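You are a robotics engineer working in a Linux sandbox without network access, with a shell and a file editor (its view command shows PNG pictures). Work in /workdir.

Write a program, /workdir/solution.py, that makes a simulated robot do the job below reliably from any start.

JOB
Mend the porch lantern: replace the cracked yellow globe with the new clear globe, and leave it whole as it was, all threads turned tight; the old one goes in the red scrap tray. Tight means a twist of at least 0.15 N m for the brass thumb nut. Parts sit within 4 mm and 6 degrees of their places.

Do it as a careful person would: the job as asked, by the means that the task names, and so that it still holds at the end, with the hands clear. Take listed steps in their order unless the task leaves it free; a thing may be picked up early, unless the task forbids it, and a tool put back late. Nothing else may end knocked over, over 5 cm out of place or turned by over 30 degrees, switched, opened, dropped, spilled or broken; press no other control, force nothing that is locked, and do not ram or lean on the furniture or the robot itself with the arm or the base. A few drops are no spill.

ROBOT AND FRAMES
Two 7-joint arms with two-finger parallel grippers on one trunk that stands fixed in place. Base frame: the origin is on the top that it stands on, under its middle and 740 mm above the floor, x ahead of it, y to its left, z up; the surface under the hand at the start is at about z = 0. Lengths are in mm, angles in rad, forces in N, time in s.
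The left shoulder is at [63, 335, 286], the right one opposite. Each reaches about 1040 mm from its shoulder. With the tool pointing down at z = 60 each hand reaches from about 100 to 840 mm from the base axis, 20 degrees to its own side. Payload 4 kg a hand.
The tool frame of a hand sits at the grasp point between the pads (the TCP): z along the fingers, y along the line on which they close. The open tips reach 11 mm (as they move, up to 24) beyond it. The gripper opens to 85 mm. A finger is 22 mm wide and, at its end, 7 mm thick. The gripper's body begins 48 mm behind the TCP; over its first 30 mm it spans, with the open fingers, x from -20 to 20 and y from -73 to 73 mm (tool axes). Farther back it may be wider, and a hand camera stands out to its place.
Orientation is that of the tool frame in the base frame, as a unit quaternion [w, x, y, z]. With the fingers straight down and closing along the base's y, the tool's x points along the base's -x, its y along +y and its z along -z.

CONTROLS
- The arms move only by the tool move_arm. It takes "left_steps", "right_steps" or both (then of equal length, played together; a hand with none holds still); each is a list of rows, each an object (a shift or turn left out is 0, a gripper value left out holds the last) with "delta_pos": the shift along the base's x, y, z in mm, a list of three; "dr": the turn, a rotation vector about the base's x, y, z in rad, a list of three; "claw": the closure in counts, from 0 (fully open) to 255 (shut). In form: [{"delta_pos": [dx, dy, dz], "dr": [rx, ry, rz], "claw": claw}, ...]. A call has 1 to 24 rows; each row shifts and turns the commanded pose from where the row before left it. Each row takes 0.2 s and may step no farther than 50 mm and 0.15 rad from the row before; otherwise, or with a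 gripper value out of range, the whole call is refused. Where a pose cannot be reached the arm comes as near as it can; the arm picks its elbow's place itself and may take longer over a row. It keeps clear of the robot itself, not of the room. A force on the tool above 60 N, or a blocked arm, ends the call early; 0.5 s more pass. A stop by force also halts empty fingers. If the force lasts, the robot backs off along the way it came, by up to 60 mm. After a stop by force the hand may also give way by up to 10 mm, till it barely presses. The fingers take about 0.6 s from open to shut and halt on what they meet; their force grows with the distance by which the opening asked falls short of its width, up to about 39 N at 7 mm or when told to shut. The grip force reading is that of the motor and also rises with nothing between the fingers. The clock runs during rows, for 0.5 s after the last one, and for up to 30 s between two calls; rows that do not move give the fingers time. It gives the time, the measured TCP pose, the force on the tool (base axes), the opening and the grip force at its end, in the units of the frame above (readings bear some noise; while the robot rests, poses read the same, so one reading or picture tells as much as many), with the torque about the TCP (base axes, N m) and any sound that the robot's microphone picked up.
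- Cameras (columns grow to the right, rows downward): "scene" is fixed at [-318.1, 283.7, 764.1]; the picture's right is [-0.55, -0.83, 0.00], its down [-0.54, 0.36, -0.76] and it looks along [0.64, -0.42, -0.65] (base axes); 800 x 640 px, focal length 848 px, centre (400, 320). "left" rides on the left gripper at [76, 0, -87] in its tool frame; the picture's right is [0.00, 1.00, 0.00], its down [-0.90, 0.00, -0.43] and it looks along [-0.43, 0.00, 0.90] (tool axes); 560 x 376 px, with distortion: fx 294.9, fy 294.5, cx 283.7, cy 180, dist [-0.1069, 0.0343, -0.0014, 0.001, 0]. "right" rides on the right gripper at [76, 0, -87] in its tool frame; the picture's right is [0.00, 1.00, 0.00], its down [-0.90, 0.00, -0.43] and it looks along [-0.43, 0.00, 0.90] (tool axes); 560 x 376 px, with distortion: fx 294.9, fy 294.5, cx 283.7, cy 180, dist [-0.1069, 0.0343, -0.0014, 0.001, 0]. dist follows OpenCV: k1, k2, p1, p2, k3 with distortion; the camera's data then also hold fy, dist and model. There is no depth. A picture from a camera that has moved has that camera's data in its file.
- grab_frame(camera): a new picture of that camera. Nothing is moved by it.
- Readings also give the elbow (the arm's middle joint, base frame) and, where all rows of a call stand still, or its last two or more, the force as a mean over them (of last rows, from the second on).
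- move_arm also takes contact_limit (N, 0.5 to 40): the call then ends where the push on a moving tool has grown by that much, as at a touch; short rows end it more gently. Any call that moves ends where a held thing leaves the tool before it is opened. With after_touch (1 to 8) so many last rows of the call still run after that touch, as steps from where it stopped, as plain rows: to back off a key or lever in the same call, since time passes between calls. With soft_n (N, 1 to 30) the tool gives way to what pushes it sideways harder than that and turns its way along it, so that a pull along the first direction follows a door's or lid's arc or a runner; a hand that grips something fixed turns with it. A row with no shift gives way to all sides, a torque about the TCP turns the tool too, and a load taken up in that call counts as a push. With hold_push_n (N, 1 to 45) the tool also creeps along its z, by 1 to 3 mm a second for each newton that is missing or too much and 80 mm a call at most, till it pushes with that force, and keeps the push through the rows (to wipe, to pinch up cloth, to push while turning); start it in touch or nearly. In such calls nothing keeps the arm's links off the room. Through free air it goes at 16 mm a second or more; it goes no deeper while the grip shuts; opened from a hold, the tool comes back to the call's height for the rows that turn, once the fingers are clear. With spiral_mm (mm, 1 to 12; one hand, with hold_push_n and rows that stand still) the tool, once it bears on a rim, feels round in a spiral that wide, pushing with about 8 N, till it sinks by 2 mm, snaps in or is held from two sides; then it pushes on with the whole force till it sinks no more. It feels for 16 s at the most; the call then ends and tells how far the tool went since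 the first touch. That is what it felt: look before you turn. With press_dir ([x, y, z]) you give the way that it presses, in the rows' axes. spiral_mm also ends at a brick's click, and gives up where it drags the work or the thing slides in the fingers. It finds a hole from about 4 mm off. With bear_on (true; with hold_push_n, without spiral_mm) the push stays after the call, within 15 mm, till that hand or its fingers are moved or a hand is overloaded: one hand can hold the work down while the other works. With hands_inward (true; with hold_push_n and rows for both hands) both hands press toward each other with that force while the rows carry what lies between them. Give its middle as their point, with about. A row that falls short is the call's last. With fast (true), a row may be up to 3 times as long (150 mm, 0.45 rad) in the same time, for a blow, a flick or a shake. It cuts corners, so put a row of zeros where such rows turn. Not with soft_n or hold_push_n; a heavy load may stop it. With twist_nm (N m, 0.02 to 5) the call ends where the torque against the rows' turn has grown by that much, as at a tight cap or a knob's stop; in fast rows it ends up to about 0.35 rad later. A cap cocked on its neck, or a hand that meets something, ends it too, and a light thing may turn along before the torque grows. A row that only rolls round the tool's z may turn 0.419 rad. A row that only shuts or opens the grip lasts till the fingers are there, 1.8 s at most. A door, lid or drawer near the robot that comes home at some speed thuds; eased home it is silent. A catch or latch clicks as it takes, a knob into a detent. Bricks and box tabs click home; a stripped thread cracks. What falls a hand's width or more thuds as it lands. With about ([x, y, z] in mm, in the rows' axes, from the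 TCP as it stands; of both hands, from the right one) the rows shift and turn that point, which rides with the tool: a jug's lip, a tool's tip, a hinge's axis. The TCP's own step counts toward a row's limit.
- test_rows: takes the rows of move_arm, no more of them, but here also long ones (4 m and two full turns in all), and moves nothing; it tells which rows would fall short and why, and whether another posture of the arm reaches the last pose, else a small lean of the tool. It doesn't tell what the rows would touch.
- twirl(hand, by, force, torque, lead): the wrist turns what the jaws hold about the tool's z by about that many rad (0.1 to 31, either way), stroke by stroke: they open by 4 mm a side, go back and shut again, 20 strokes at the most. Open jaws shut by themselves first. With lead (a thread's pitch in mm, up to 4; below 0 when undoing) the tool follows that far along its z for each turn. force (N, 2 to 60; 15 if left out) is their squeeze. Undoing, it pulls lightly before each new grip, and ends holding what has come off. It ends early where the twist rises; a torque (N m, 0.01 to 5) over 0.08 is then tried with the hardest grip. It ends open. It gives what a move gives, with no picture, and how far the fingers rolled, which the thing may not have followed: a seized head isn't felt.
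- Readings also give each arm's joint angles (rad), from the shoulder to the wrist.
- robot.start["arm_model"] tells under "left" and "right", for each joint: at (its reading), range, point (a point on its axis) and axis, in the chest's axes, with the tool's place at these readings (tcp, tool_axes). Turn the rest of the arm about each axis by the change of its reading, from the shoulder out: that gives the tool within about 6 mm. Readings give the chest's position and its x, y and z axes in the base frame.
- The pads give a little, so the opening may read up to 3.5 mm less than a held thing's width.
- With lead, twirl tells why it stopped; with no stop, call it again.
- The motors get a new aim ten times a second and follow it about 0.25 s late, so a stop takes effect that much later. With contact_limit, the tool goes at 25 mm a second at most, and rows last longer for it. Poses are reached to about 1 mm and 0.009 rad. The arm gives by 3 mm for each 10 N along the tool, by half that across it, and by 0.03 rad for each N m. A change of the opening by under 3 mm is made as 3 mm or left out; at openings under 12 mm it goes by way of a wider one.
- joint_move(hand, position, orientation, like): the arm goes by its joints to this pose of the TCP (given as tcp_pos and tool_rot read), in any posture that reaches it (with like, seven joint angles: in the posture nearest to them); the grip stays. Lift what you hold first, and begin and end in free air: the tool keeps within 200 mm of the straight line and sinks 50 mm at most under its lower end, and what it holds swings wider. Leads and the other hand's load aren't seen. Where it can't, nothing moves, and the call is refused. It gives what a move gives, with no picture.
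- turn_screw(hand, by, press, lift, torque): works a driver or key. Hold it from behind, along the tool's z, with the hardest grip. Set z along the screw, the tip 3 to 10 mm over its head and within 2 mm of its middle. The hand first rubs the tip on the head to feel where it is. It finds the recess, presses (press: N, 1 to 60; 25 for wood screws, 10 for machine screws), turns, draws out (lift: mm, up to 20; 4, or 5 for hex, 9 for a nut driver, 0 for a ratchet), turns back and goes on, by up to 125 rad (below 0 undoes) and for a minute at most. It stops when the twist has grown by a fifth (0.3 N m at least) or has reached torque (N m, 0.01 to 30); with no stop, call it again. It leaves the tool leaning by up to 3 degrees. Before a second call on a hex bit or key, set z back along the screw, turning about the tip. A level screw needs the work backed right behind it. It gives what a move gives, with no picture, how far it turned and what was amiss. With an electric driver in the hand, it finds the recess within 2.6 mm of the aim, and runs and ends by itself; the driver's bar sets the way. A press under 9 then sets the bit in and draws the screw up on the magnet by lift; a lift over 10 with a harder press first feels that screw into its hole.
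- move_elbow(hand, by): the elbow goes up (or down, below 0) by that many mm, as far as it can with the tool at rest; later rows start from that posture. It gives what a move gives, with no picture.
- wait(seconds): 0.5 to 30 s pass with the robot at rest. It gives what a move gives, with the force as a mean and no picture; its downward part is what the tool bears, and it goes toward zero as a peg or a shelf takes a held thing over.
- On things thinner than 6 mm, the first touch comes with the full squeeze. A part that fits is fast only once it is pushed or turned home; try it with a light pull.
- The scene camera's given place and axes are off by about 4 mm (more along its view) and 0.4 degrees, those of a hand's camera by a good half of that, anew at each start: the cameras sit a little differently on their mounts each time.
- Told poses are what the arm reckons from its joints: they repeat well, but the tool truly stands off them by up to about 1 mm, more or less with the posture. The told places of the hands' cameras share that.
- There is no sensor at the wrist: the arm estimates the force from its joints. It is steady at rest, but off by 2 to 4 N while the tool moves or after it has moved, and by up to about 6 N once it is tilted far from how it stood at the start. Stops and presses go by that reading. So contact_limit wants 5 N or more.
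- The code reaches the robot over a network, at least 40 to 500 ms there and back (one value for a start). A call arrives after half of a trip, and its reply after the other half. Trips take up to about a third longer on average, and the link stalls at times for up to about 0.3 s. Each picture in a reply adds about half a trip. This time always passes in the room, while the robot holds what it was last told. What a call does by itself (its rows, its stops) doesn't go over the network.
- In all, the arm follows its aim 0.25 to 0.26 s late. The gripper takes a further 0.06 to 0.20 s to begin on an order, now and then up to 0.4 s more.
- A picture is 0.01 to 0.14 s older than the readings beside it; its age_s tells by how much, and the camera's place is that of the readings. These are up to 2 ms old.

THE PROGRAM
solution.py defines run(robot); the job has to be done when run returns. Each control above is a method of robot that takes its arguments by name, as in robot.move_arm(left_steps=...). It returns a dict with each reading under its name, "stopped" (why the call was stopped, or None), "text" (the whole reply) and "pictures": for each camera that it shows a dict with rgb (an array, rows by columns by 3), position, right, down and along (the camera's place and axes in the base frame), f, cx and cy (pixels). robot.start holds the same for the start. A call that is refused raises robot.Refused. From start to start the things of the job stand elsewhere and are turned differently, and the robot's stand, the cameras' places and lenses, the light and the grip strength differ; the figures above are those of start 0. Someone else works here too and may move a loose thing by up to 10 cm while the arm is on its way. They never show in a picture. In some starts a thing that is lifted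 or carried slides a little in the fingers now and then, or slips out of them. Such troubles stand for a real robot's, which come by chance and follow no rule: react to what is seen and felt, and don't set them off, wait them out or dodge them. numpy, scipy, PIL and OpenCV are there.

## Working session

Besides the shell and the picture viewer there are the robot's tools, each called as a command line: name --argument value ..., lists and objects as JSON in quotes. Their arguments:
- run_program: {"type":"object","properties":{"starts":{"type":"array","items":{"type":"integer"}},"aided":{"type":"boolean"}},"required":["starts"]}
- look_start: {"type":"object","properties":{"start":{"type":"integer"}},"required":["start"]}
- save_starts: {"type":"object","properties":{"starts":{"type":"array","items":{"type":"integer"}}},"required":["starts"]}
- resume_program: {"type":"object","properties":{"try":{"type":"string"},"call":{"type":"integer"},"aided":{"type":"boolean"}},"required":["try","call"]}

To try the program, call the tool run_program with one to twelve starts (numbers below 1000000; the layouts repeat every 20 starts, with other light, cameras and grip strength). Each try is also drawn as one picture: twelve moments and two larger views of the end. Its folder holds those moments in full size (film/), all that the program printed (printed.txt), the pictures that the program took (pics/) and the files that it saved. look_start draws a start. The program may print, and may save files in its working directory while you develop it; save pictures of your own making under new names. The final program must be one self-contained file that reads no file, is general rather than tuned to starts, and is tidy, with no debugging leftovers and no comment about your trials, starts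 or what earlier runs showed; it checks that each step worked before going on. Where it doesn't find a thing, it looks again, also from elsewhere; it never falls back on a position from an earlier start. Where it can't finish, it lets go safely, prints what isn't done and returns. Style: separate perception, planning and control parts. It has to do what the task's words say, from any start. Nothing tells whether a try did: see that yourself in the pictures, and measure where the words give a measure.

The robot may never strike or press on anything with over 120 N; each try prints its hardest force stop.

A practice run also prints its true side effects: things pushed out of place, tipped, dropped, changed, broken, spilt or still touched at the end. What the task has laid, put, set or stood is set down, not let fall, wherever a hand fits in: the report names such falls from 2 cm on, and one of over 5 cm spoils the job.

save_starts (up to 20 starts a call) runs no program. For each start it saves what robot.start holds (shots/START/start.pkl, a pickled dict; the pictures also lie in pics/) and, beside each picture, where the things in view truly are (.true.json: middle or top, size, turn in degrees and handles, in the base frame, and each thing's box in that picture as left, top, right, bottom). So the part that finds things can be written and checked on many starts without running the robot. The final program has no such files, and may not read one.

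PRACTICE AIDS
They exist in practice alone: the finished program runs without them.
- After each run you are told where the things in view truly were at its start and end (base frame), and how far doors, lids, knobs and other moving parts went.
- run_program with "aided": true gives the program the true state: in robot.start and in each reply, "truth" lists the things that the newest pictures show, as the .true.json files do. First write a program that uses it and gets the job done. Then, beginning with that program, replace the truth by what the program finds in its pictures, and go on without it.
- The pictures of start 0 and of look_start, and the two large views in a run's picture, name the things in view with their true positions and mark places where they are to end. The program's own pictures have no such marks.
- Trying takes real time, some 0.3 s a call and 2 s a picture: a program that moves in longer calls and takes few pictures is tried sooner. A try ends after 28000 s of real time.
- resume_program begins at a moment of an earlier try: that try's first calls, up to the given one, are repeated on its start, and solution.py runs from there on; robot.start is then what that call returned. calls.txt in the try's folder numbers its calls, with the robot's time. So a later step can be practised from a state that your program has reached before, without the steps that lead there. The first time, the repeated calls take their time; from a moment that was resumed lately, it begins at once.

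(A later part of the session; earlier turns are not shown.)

View /workdir/viz/a.png

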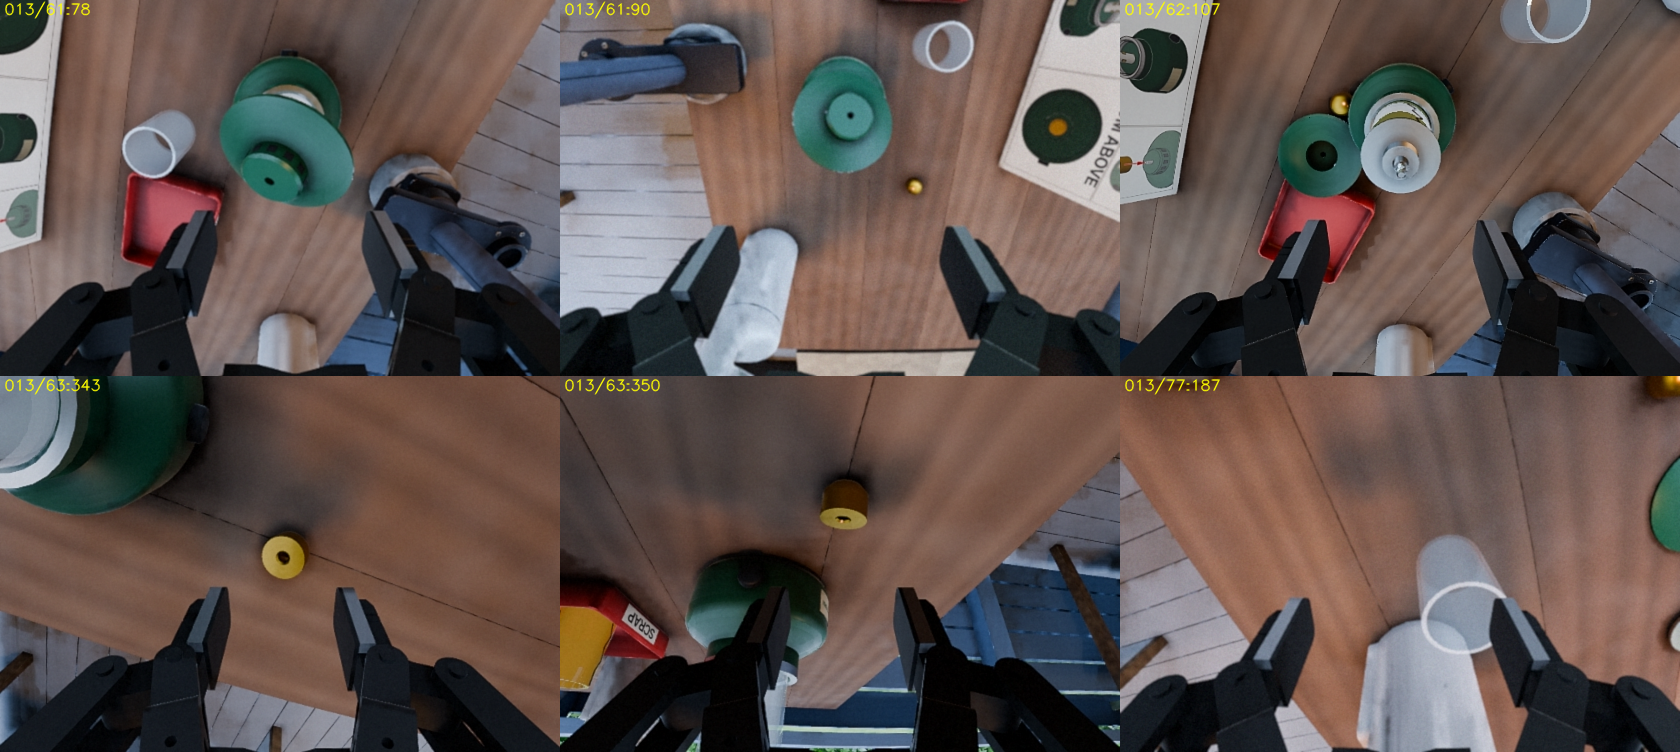

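```bash
cd /workdir && wc -l src/*.py && cat src/00_head.py src/10_shapes.py src/20_view.py
```

```text
   54 src/00_head.py
  147 src/10_shapes.py
  216 src/20_view.py
   95 src/30_find.py
  166 src/35_world.py
  205 src/40_plan.py
  230 src/50_arm.py
  512 src/60_job.py
 1625 total
"""Mend the porch lantern.

The lantern is a stack on a central rod: globe, reflector, hood and thumb nut. The program takes
the stack apart, sets the cracked globe in the scrap tray, builds the stack up again round the
clear globe and turns the nut tight. Lengths are in mm, angles in rad, all in the base frame.
"""
import contextlib
import functools
import itertools
import math
from dataclasses import dataclass, field

import cv2
import numpy as np
from scipy.spatial.transform import Rotation

UP = np.array([0.0, 0.0, 1.0])
QUARTER = math.pi / 2


def turn(vector):
    """The rotation matrix of a rotation vector."""
    return Rotation.from_rotvec(vector).as_matrix()


def unit(vector):
    return vector / np.linalg.norm(vector, axis=-1, keepdims=True)


def wrap(angle):
    return (angle + math.pi) % math.tau - math.pi


class Trouble(Exception):
    """A step did not work."""


class OutOfReach(Trouble):
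    """An arm does not get to a pose."""


class Refusal(Trouble):
    """The robot refused a call."""


def pointing(heading, lean=0.0):
    """The tool's axes with the camera standing out toward the heading and the pads upright.

    With no lean the fingers point down; a lean swings them toward the heading.
    """
    c, s = math.cos(heading), math.sin(heading)
    return turn([lean * s, -lean * c, 0]) @ np.array([[c, s, 0.0], [s, -c, 0.0], [0.0, 0.0, -1.0]])


# ======================================================================================
# The things
# ======================================================================================

@dataclass(eq=False)
class Shape:
    """A thing that is round, or rounded, about its axis. Pairs are (radius, height over its foot)."""
    name: str
    colour: str
    profile: list           # the outer wall, from the foot up
    contour: list           # rings whose hull is a clear outline in a picture
    creases: list           # rings that show as edges inside the outline
    paint: list             # rings on which the colour shows
    rests: tuple = (0,)     # the ways it can rest, in quarter turns from upright
    rights_from: float = 0  # the tilt from which it drops back to upright
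    hollow: bool = False
    stretch: float = 1.0    # length over width
    squareness: float = 2   # the exponent of its rings, 2 for circles

    @property
    def radius(self):
        return max(r for r, _ in self.profile)

    @property
    def height(self):
        return self.profile[-1][1]

    def radial(self, x, y):
        """The radius of the ring through (x, y)."""
        n = self.squareness
        return (np.abs(x / self.stretch) ** n + np.abs(y) ** n) ** (1 / n)


NUT_WALL = [(13, 0.5), (13, 14.5), (11.2, 17.5), (6.8, 20.8), (2, 22)]
GLOBE_WALL = [(28, 0), (28, 75)]
TRAY_WALL = [(58, 0), (60, 30)]
NUT = Shape("brass thumb nut", "brass", NUT_WALL, NUT_WALL, [(13, 0.5), (3, 0)],
            [(8, 0), (13, 8), (11, 18), (6, 21.4)], (0, 1, 2), 0.55)
HOOD = Shape("hood", "green", [(50, 0), (50, 2), (22, 12), (22, 23), (20.3, 25)],
             [(50, 0), (50, 2)], [(20.3, 25), (3.5, 25)], [(44, 4.2), (32, 8.5), (17, 25)],
             rights_from=1.1)
REFLECTOR = Shape("reflector", "white",
                  [(23.5, 0), (23.5, 6), (29.3, 6.01), (29.3, 8.5), (13, 8.51), (13, 20)],
                  [(29.3, 6), (29.3, 8.5)], [(5.5, 20), (5.5, 0)],
                  [(16, 0), (25, 8.6), (19, 8.6), (9.5, 20)], (0, 2), 1.3)
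OLD_GLOBE = Shape("cracked globe", "yellow", GLOBE_WALL, GLOBE_WALL, [(28, 75), (25, 75)],
                  [(28, 30), (28, 55), (24.9, 30), (24.9, 55)], (0, 1), 0.25, hollow=True)
NEW_GLOBE = Shape("clear globe", "pale", GLOBE_WALL, GLOBE_WALL, [(28, 75), (25, 75)],
                  [(28, 45), (28, 60), (26.5, 75)], (0, 1), 0.25, hollow=True)
BASE = Shape("lantern", "green",
             [(58, 0), (58, 40), (52, 51), (35, 60), (36, 72), (36, 80), (9, 80.01), (9, 130),
              (5, 133), (5, 169), (3, 169.01), (3, 182)],
             [(58, 2), (58, 40), (52, 51)], [(36, 80)], [(51, 51.6), (44, 55.4)])
TRAY = Shape("scrap tray", "red", TRAY_WALL, TRAY_WALL, [(60, 30)], [(22, 4), (44, 4), (58, 30)],
             hollow=True, stretch=1.25, squareness=12)

# How high each part's foot stands in the whole lantern.
SEAT = {OLD_GLOBE: 72.0, NEW_GLOBE: 72.0, REFLECTOR: 141.0, HOOD: 148.0, NUT: 173.0}
THREAD_START = 179.0        # the height of the nut's foot where its thread begins to take
THREAD_PITCH = 1.0
TRAY_FLOOR = 4.0
TABLE_MIDDLE, TABLE_REACH = (200, 0), 600       # the square in which things are looked for


@dataclass
class Body:
    """A shape at a place: the middle of its foot and its own axes."""
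    shape: Shape
    foot: np.ndarray
    axes: np.ndarray = field(default_factory=lambda: np.eye(3))

    @property
    def axis(self):
        return self.axes[:, 2]

    @property
    def middle(self):
        return self.foot + self.axis * self.shape.height / 2

    @property
    def quarters(self):
        """How it rests: 0 upright, 1 on its side, 2 upside down."""
        return round(1 - self.axis[2])

    @property
    def yaw(self):
        """The way in which its axis points when it lies on its side."""
        return math.atan2(self.axis[1], self.axis[0])

    @property
    def bottom(self):
        return min(self.ring(r, z, 24)[0][:, 2].min() for r, z in self.shape.profile)

    def ring(self, radius, height, count=72):
        """Points and tangents of a ring round the axis."""
        angle = np.linspace(0, math.tau, count, endpoint=False)
        x, y = np.cos(angle), np.sin(angle)
        spokes = (np.column_stack([x, y]) / self.shape.radial(x, y)[:, None]) @ self.axes[:, :2].T
        tangents = unit(np.roll(spokes, -1, axis=0) - np.roll(spokes, 1, axis=0))
        return self.foot + height * self.axis + radius * spokes, tangents

    def contains(self, points):
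        x, y, z = np.moveaxis((points - self.foot) @ self.axes, -1, 0)
        radial = self.shape.radial(x, y)
        radii, heights = np.transpose(self.shape.profile)
        wall = np.interp(z, heights, radii, left=0, right=0)
        inside = (radial < wall - 0.6) & (z > 0.3) & (z < self.shape.height - 0.3)
        return inside & (radial > wall - 3) if self.shape.hollow else inside

    def gap(self, points):
        """About how far the points are from the cylinder round the body."""
        x, y, z = np.moveaxis((points - self.foot) @ self.axes, -1, 0)
        return np.maximum(self.shape.radial(x, y) - self.shape.radius,
                          np.abs(z - self.shape.height / 2) - self.shape.height / 2)

    def blocks(self, points):
        """Which points lie in the room that the body takes up; the tray is open."""
        x, y, z = np.moveaxis((points - self.foot) @ self.axes, -1, 0)
        radii, heights = np.transpose(self.shape.profile)
        wall = np.interp(z, heights, np.maximum.accumulate(radii[::-1])[::-1], left=0, right=0)
        depth = wall - self.shape.radial(x, y)
        return (depth > 0) & (depth < (8 if self.shape is TRAY else math.inf))

    def moved(self, move, pivot):
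        """The body after a move: a shift and a rotation vector about the pivot."""
        spin = turn(move[3:])
        return Body(self.shape, pivot + move[:3] + spin @ (self.foot - pivot), spin @ self.axes)

    def shifted(self, shift):
        return Body(self.shape, self.foot + shift, self.axes)


def standing(shape, xy, height=0.0):
    return Body(shape, np.array([xy[0], xy[1], height], float))


def resting(shape, point, quarters, yaw=0.0):
    """A shape that rests on this point, tipped by so many quarter turns toward the yaw."""
    body = Body(shape, np.zeros(3), turn(yaw * UP) @ turn([0, quarters * QUARTER, 0]))
    return body.shifted(point - [*body.middle[:2], body.bottom])


def stack(xy, parts):
    """The lantern's base at xy with these parts on it."""
    return [standing(BASE, xy)] + [standing(part, xy, SEAT[part]) for part in parts]


# ======================================================================================
# Perception
# ======================================================================================

WOOD = np.array([150.0, 112.0, 100.0], np.float32)


class View:
    """A picture with its camera, balanced so that the table's wood has a standard colour."""

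    def __init__(self, picture, offset=(0, 0, 0), blinds=()):
        self.axes = np.column_stack([picture["right"], picture["down"], picture["along"]])
        self.eye = np.asarray(picture["position"], float) + self.axes @ np.asarray(offset, float)
        self.focal = np.float32([picture["f"], picture.get("fy", picture["f"])])
        self.centre = np.float32([picture["cx"], picture["cy"]])
        self.distortion = np.float32(picture.get("dist", np.zeros(5)))
        self.blinds = list(blinds)
        self.size = np.array(picture["rgb"].shape[1::-1])
        self.rgb = self._balanced(cv2.GaussianBlur(picture["rgb"].astype(np.float32), (0, 0), 0.7))
        self.edges, self.colour = functools.cache(self._edges), functools.cache(self._colour)

    @staticmethod
    def _balanced(rgb):
        r, g, b = (rgb[::4, ::4] + 1).reshape(-1, 3).T
        wood = (r > 1.15 * g) & (r < 1.75 * g) & (b > 0.7 * g) & (b < 1.08 * g) & (g > 25)
        if wood.mean() < 0.03:
            return rgb
        return rgb * (WOOD / np.median([r[wood], g[wood], b[wood]], axis=1)).astype(np.float32)

    def _edges(self, by_hue):
        """The gradient's structure tensor; that of the hue is free of the highlights on brass."""
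        image = self.rgb
        if by_hue:
            r, g, b = np.moveaxis(image + 3, 2, 0)
            image = 250 * np.clip(2 * (b + 8) / (r + g), 0.4, 0.75)[..., None]
        gx, gy = (np.atleast_3d(cv2.Sobel(image, cv2.CV_32F, *order, scale=1 / 8))
                  for order in ((1, 0), (0, 1)))
        return np.dstack([(gx * gx).mean(2), (gx * gy).mean(2), (gy * gy).mean(2)])

    def _colour(self, name):
        """Where the picture has this colour, from 0 to 1."""
        r, g, b = np.moveaxis(self.rgb + 4, 2, 0)
        margins = {
            "green": lambda: np.minimum(g / r - 1.1, g / b - 0.9),
            "yellow": lambda: np.minimum(0.74 - (b + 6) / g, g / r - 0.38),
            "brass": lambda: np.maximum(margins["yellow"](),
                                        np.minimum.reduce([r / WOOD[0] - 1.6, r / g - 1.02, g / b - 1])),
            "red": lambda: np.minimum(r / g - 1.85, b / g - 0.4),
            "pale": lambda: np.minimum.reduce([b / r - 0.85, 1.22 - g / r, g / WOOD[1] - 1.15]),
            "white": lambda: np.minimum.reduce([g / r - 0.77, 1.22 - g / r, b / g - 0.8,
                                                g / WOOD[1] - 1.2]),
            "wood": lambda: np.minimum.reduce([r / g - 1.17, 1.62 - r / g, b / g - 0.76,
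                                               1.08 - b / g, g / WOOD[1] - 0.35,
                                               1.65 - g / WOOD[1]]) * 3,
        }
        return np.clip(0.5 + margins[name]() / 0.1, 0, 1).astype(np.float32)

    def project(self, points):
        x, y, depth = (self.axes.T @ (points - self.eye).reshape(-1, 3).T).astype(np.float32)
        depth = np.maximum(depth, 1)
        x, y = x / depth, y / depth
        k1, k2, p1, p2, k3 = self.distortion
        r2 = np.minimum(x * x + y * y, 3)
        gain = 1 + r2 * (k1 + r2 * (k2 + r2 * k3)) + 2 * p1 * y + 2 * p2 * x
        column = (x * gain + p2 * r2) * self.focal[0] + self.centre[0]
        row = (y * gain + p1 * r2) * self.focal[1] + self.centre[1]
        return np.stack([column, row], axis=-1).reshape(*points.shape[:-1], 2)

    def sample(self, image, points):
        """The image's values at a two-dimensional array of points in space."""
        return cv2.remap(image, self.project(points), None, cv2.INTER_LINEAR)

    def frames(self, points):
        pixels = self.project(points)
        return ((pixels > 2) & (pixels < self.size - 3)).all(axis=-1)

    def sees(self, points, bodies=()):
        """Which points lie in the picture, hidden neither by the bodies nor by the own hand."""
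        seen = self.frames(points)
        steps = np.concatenate([np.arange(1, 30, 1.5), np.arange(30, 260, 2.5)])
        rays = points[:, None] + steps[:, None] * unit(self.eye - points)[:, None]
        for body in [*bodies, *self.blinds]:
            seen &= ~body.contains(rays).any(axis=1)
        return seen


@dataclass
class Fingers:
    """The room that a hand's fingers take up, as far as they hide things from its camera."""
    tcp: np.ndarray
    axes: np.ndarray
    opening: float

    def contains(self, points):
        x, y, z = np.moveaxis((points - self.tcp) @ self.axes, -1, 0)
        side = np.abs(y) - self.opening / 2
        pads = (np.abs(x) < 13) & (side > -1.5) & (side < 16) & (z < tip_reach(self.opening) + 2)
        links = (np.abs(x) < 20) & (side > -3) & (np.abs(y) < 78) & (z < -8)
        return pads | links | ((np.abs(x) < 30) & (np.abs(y) < 78) & (z < -46))


def tip_reach(opening):
    """How far the fingertips reach beyond the TCP."""
    return float(np.interp(opening, [0, 26, 44, 56, 70, 85], [24, 23.5, 22, 20, 16.5, 11]))


def outline(view, body):
    """Points and tangents along the body's edges as this view would show them."""
    rim = np.vstack([body.ring(r, z)[0] for r, z in body.shape.contour])
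    corners = rim[cv2.convexHull(view.project(rim), returnPoints=False)[:, 0]]
    corners = np.vstack([corners, corners[:1]])
    run = np.linalg.norm(np.diff(view.project(corners), axis=0), axis=1)
    run = np.concatenate([[0], np.cumsum(run)])

    def along(marks):
        return np.column_stack([np.interp(marks, run, c, period=run[-1]) for c in corners.T])

    marks = np.linspace(0, run[-1], 80, endpoint=False)
    pieces = [(along(marks), unit(along(marks + 0.5) - along(marks - 0.5) + 1e-9))]
    pieces += [body.ring(r, z, int(16 + 1.6 * r)) for r, z in body.shape.creases]
    return np.vstack([p for p, _ in pieces]), np.vstack([t for _, t in pieces])


class Match:
    """Rates how well the edges of a group of bodies lie on the edges of a picture."""

    def __init__(self, view, bodies, others, pivot, by_hue=False):
        edges = [outline(view, body) for body in bodies]
        points, tangents = np.vstack([p for p, _ in edges]), np.vstack([t for _, t in edges])
        seen = view.sees(points, [*bodies, *others])
        points, tangents = points[seen], tangents[seen]
        tx, ty = unit(view.project(points + tangents) - view.project(points - tangents) + 1e-9).T
        self.view, self.pivot, self.points = view, pivot, points
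        self.tensor = view.edges(by_hue)
        self.across = np.column_stack([ty * ty, -2 * tx * ty, tx * tx]).astype(np.float32)

    def sample(self, image, points, moves):
        spins = turn(moves[:, 3:]).transpose(0, 2, 1)
        return self.view.sample(image, (points - self.pivot) @ spins + moves[:, None, :3] + self.pivot)

    def rate(self, moves):
        """A rating from 0 to 1 for each move: a shift and a rotation vector about the pivot."""
        if len(self.points) < 24:
            return np.zeros(len(moves))
        energy = np.einsum("mpk,pk->mp", self.sample(self.tensor, self.points, moves), self.across)
        strength = np.sqrt(np.maximum(energy, 0))
        return (strength / (strength + 6)).mean(axis=1)


class BrassMatch(Match):
    """Rates the nut's shading too: it is bright where it mirrors the ceiling, and its hole is dark."""

    def __init__(self, view, bodies, others, pivot):
        nut = bodies[0]
        super().__init__(view, bodies, others, pivot, by_hue=nut.quarters < 2)
        profile, points, normals = np.array([(0, 0), (3, 0), *NUT_WALL], float), [], []
        for start, end in zip(profile, profile[1:]):
            outward, upward = unit(end - start)
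            for radius, height in np.linspace(start, end, 2 * int(math.dist(start, end) / 2) + 3)[1::2]:
                ring, tangents = nut.ring(radius, height, int(8 + 2 * radius))
                points.append(ring)
                normals.append(np.cross(tangents, nut.axis) * upward - nut.axis * outward)
        points, normals = np.vstack(points), np.vstack(normals)
        rays = unit(view.eye - points)
        facing, hole = (normals * rays).sum(axis=1), np.linalg.norm(points - nut.foot, axis=1) < 3
        seen = (facing > 0.25) & view.sees(points, others)
        mirrored = 2 * facing * normals[:, 2] - rays[:, 2]
        self.surface, self.weights = points[seen], (facing * (1 + 6 * hole))[seen]
        self.shading = (np.clip((mirrored + 0.1) / 0.7, 0, 1) * ~hole)[seen]
        self.brightness = view.rgb[..., 1].copy()

    def rate(self, moves):
        if len(self.surface) < 24:
            return np.zeros(len(moves))
        weights = self.weights / self.weights.sum()
        seen = self.sample(self.brightness, self.surface, moves)
        seen, shading = seen - (seen @ weights)[:, None], self.shading - self.shading @ weights
        spread = np.sqrt(seen ** 2 @ weights * (shading ** 2 @ weights) + 1e-6)
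        return 0.7 * super().rate(moves) + 0.3 * (seen @ (weights * shading)) / spread


def best_move(rate, spans, rounds=7):
    """The best rated mix of the given moves, each weighted between -1 and 1, and its rating."""
    spans = np.asarray(spans, float)
    random = np.random.default_rng(0)
    count = 90 * len(spans)
    weights = random.uniform(-1, 1, (6 * count, len(spans)))
    weights[0] = 0
    for _ in range(rounds):
        ratings = rate(weights @ spans)
        elite = weights[np.argsort(-ratings)[:24]]
        steps = elite[random.integers(24, size=count)] - elite[random.integers(24, size=count)]
        parents = elite[np.minimum(random.geometric(0.25, count) - 1, 23)]
        weights = np.vstack([elite, parents + steps * random.uniform(0.1, 1, (count, 1))])
    return elite[0] @ spans, float(ratings.max())


def shifts(*vectors):
    return [np.concatenate([v, np.zeros(3)]) for v in vectors]


def tilts(*vectors):
    return [np.concatenate([np.zeros(3), v]) for v in vectors]


def fit(view, bodies, spans, others=(), pivot=None):
    """Move the bodies as one, within the spans, onto the picture's edges."""
    spans = np.asarray(spans, float)
    kind = BrassMatch if bodies[0].shape is NUT else Match
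    for scale in (1.0, 0.2):
        match = kind(view, bodies, others, bodies[0].middle if pivot is None else pivot)
        move, rating = best_move(match.rate, spans * scale)
        bodies = [body.moved(move, match.pivot) for body in bodies]
    return bodies, rating
```

```bash
cd /workdir && cat src/30_find.py src/35_world.py
```

```text
def paint_points(body, count):
    return np.vstack([body.ring(r, z, count)[0] for r, z in body.shape.paint])


def colour_share(view, bodies, others=()):
    """The share of the bodies' visible surface that has the right colour."""
    right = []
    for body in bodies:
        points = paint_points(body, 32)
        points = points[view.sees(points, [*bodies, *others])]
        if len(points):
            right.extend(view.sample(view.colour(body.shape.colour), points[None])[0])
    return float(np.mean(right)) if len(right) > 8 else 0.0


def poses(body, fallen):
    """The ways in which the body may stand where it is; all its rests if it may have fallen."""
    point = np.array([*body.middle[:2], body.bottom])
    if body.shape is TRAY:
        return [resting(TRAY, point, 0, k * math.pi / 4) for k in range(4)]
    if fallen:
        return [resting(body.shape, point, quarters, k * math.pi / 4)
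                for quarters in body.shape.rests for k in range(8 if quarters == 1 else 1)]
    return [body]


def sight(view, bodies, reach, others=(), fallen=False):
    """The bodies where this view shows them, within a reach along the table, and how surely."""
    sightings = []
    for first in poses(bodies[0], fallen):
        spans = shifts([reach, 0, 0], [0, reach, 0])
        if first.shape is TRAY or first.quarters == 1:
            spans += tilts(UP * math.pi / 7)
        sightings.append(fit(view, [first, *bodies[1:]], spans, others))
    # The reflector looks much the same either way up, and it mostly lands upright.
    bias = 0.02 * (bodies[0].shape is REFLECTOR)
    seen, rating = max(sightings, key=lambda s: s[1] - bias * s[0][0].quarters)
    surety = rating * math.sqrt(colour_share(view, seen, others))
    if fallen and not seen[0].shape.hollow and math.dist(view.eye, seen[0].middle) > 260:
        # From afar, a picture tells where a small part is, but not how it rests.
        seen = [bodies[0].shifted((seen[0].middle - bodies[0].middle) * [1, 1, 0])]
    return seen, surety


def likely_shifts(views, bodies, reach, count):
    """Shifts along the table that put the bodies on their colours, with bare table round them."""
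    marks = np.arange(-reach, reach, 8.0)
    grid = np.stack([*np.meshgrid(marks, marks), np.zeros((len(marks),) * 2)], axis=-1)
    shape = bodies[0].shape
    surround = np.vstack([bodies[0].ring(shape.radius * shape.stretch + 14, z, 10)[0]
                          for z in (0, shape.height / 2)])

    def share(view, colour, points):
        return np.mean([view.sample(view.colour(colour), grid + p) for p in points], axis=0)

    total = 0
    for view in views:
        coloured = np.mean([share(view, b.shape.colour, paint_points(b, 8)) for b in bodies], axis=0)
        total += coloured ** 2 * (0.2 + share(view, "wood", surround))
    total = cv2.GaussianBlur(total, (0, 0), 0.6)
    peaks = (total == cv2.dilate(total, np.ones((9, 9)))) & (total > 0.08)
    return grid[peaks][np.argsort(-total[peaks])[:count]]


def search(views, bodies, reach, others=(), fallen=False):
    """Places where the views show the bodies, as (bodies, how surely), the surest first."""
    found = []
    for shift in likely_shifts(views, bodies, reach, 7):
        guess = [body.shifted(shift) for body in bodies]
        if any(other.gap(guess[0].middle) < 0 for other in others if other.shape is not TRAY):
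            continue
        slack = 30 if bodies[0].shape is TRAY else 22 if fallen else 14
        seen = sorted((sight(view, guess, slack, others, fallen) for view in views), key=lambda s: -s[1])
        found.append((seen[0][0], float(np.mean([surety for _, surety in seen[:2]]))))
    return sorted(found, key=lambda s: -s[1])


class Room:
    """Free space: a point is free where a camera sees past it to the table's wood."""

    def __init__(self):
        self.masks = []

    def add(self, view):
        wood = cv2.blur(view.colour("wood"), (5, 5)) > 0.6
        self.masks.append((view, wood.astype(np.float32)))

    def witnesses(self, points):
        """How many views show each point of a two-dimensional array as free."""
        return sum(view.sample(mask, points) for view, mask in self.masks)

    def unseen(self, points):
        return self.witnesses(points) < 0.5


class World:
    """Where the things are, as far as the pictures have told."""

    LIKELY, SURE, CERTAIN = 0.35, 0.42, 0.55
    DOUBT = 0.13                    # what a place loses each time that it proves empty

    def __init__(self, fixtures):
        self.room = Room()
        self.fixtures = fixtures    # the robot's post and the feet of its arms
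        self.loose = {}             # the things that rest by themselves, by their shapes
        self.mounted = [OLD_GLOBE, REFLECTOR, HOOD, NUT]
        self.rise = 0.0             # how high the topmost part sits over its seat
        self.fallen = set()         # the parts that may rest in any way
        self.ruled_out = []         # what was taken for a thing, and was not

    def knows(self, shape):
        return (BASE if shape in self.mounted else shape) in self.loose

    def body(self, shape):
        if shape not in self.mounted:
            return self.loose[shape]
        height = SEAT[shape] + self.rise * (shape is self.mounted[-1])
        return standing(shape, self.loose[BASE].foot, height)

    def bodies(self, without=()):
        return [self.body(shape) for shape in [*self.loose, *self.mounted]
                if self.knows(shape) and shape not in without]

    def group(self, shape):
        """The shapes by which a thing is recognised; the first of them rests by itself."""
        if shape is BASE or shape in self.mounted:
            return [BASE] + [part for part in self.mounted if part is not NUT]
        return [shape]

    def in_tray(self, shape):
        return (shape in self.loose and TRAY in self.loose and shape is not TRAY
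                and self.loose[TRAY].gap(self.loose[shape].middle * [1, 1, 0] + 15 * UP) < -8)

    def put(self, body):
        """Note a thing that rests by itself, on the table or in the tray."""
        self.loose[body.shape] = body
        self.loose[body.shape] = body.shifted((TRAY_FLOOR * self.in_tray(body.shape) - body.bottom) * UP)

    def mount(self, part, rise=0.0):
        self.remove(part)
        self.mounted.append(part)
        self.rise = rise

    def remove(self, part):
        self.loose.pop(part, None)
        if part in self.mounted:
            self.mounted.remove(part)
            self.rise = 0.0

    def rule_out(self, shape):
        """Note that a thing is not where it was thought to be."""
        if shape in self.loose:
            self.ruled_out.append(self.loose[shape])
        self.remove(shape)

    def track(self, view, shape, reach, held=()):
        """Bring a thing's place up to date from a near view. Tells whether it was seen."""
        group = self.group(shape)
        bodies, others = [self.body(s) for s in group], [*self.bodies(group), *held]
        fallen = group[0] in self.fallen
        found = [sight(view, bodies, reach, others, fallen)]
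        if found[0][1] < self.CERTAIN:
            found += search([view], bodies, 160, others, fallen)
        bodies, surety = max(found, key=lambda f: f[1])
        if surety < self.SURE:
            self.rule_out(group[0])
            return False
        self.put(bodies[0])
        return True

    def discover(self, views, shape):
        """Look for a thing all over the table."""
        group = self.group(shape)
        guess = stack(TABLE_MIDDLE, group[1:]) if group[0] is BASE else [standing(shape, TABLE_MIDDLE)]
        found = search(views, guess, TABLE_REACH, self.bodies(group), group[0] in self.fallen)
        best, least = None, self.SURE
        for (body, *_), surety in found:
            place = body.middle[:2]
            surety -= self.DOUBT * sum(math.dist(wrong.middle[:2], place) < 20
                                       for wrong in self.ruled_out if wrong.shape is body.shape)
            if surety > least and np.linalg.norm(self.fixtures - place, axis=1).min() > 65:
                best, least = body, surety
        if best:
            self.put(best)

    def shows(self, view, part):
        """Whether the view shows the part itself where it is thought to be."""
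        return sight(view, [self.body(part)], 2.5, self.bodies([part]))[1] > self.LIKELY

    def discover_on_rod(self, view, part):
        """Look for a part that has dropped on the rod, where it may sit high and askew."""
        if part is NUT:
            height, spans = THREAD_START, shifts(2 * UP)
        else:
            leeway = 6 if part.hollow else (BASE.height - SEAT[part]) / 2
            height, spans = SEAT[part] + leeway, shifts(leeway * UP) + tilts([0.2, 0, 0], [0, 0.2, 0])
        guess = standing(part, self.body(BASE).foot, height)
        seen, rating = fit(view, [guess], spans + shifts([4, 0, 0], [0, 4, 0]), self.bodies())
        if rating * math.sqrt(colour_share(view, seen, self.bodies())) > self.SURE:
            height = height if part is NUT else seen[0].middle[2] - part.height / 2
            self.mount(part, max(0.0, height - SEAT[part]))


class Hold:
    """How a part sits between the fingers, in the tool's axes."""

    def __init__(self, body, grip, tcp, axes):
        self.shape, self.grip = body.shape, grip
        self.part = Body(body.shape, (body.foot - tcp) @ axes, axes.T @ body.axes)
        self.square_up()

    def square_up(self):
        """The pads centre the part and bring its axis into their plane."""
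        part = self.part
        spin = np.cross(part.axis, unit(part.axis * [1, 0, 1]))
        self.part = part.moved(np.concatenate([-part.middle * [0, 1, 0], spin]), part.middle)

    @property
    def lean(self):
        """The lean of the tool at which the part is upright."""
        x, _, z = self.part.axis
        return wrap(math.atan2(x, -z) - QUARTER) + QUARTER

    def placed(self, tcp, axes):
        """The part in the base frame, for this pose of the tool."""
        return Body(self.shape, tcp + axes @ self.part.foot, axes @ self.part.axes)

    def follow(self, view, tcp, axes):
        """Compare the part's outline with what is expected. Tells whether the part has slid."""
        if abs(self.lean) > 0.45:
            # Held so far aslant, it does not show enough of its outline.
            return False
        x, y, z = axes.T
        guess = self.placed(tcp, axes)
        if self.shape is NUT:
            # Its outline is too round to tell how it has slid.
            (seen,), _ = fit(view, [guess], shifts(7 * x, 2 * y))
            return abs((seen.foot - guess.foot) @ x) > 2.8
        spans = shifts(5 * x, 2 * y, 8 * z) + tilts(0.3 * y)
        (seen,), _ = fit(view, [guess.shifted(-3 * UP)], spans, pivot=tcp + 16 * z)
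        change = np.append((seen.foot - guess.foot) @ axes, math.dist(seen.axis, guess.axis))
        if (np.abs(change) < [1.8, math.inf, 2.5, 0.06]).all():
            return False
        self.part = Body(self.shape, (seen.foot - tcp) @ axes, axes.T @ seen.axes)
        self.square_up()
        return True

    def tool_pose(self, point, heading, lean=None):
        """The tool's pose that rests the part on this point; upright unless the lean is given."""
        axes = pointing(heading, self.lean if lean is None else lean)
        part = self.placed(np.zeros(3), axes)
        return point - [*part.middle[:2], part.bottom], axes


def camera_error(sightings):
    """A thing's true xy and the camera's offset, from (seen place, camera's axes) pairs."""
    matrix = np.vstack([np.hstack([np.eye(3)[:, :2], -axes]) for _, axes in sightings])
    solution = np.linalg.lstsq(matrix, np.concatenate([p for p, _ in sightings]), rcond=None)[0]
    return solution[:2], solution[2:]
```

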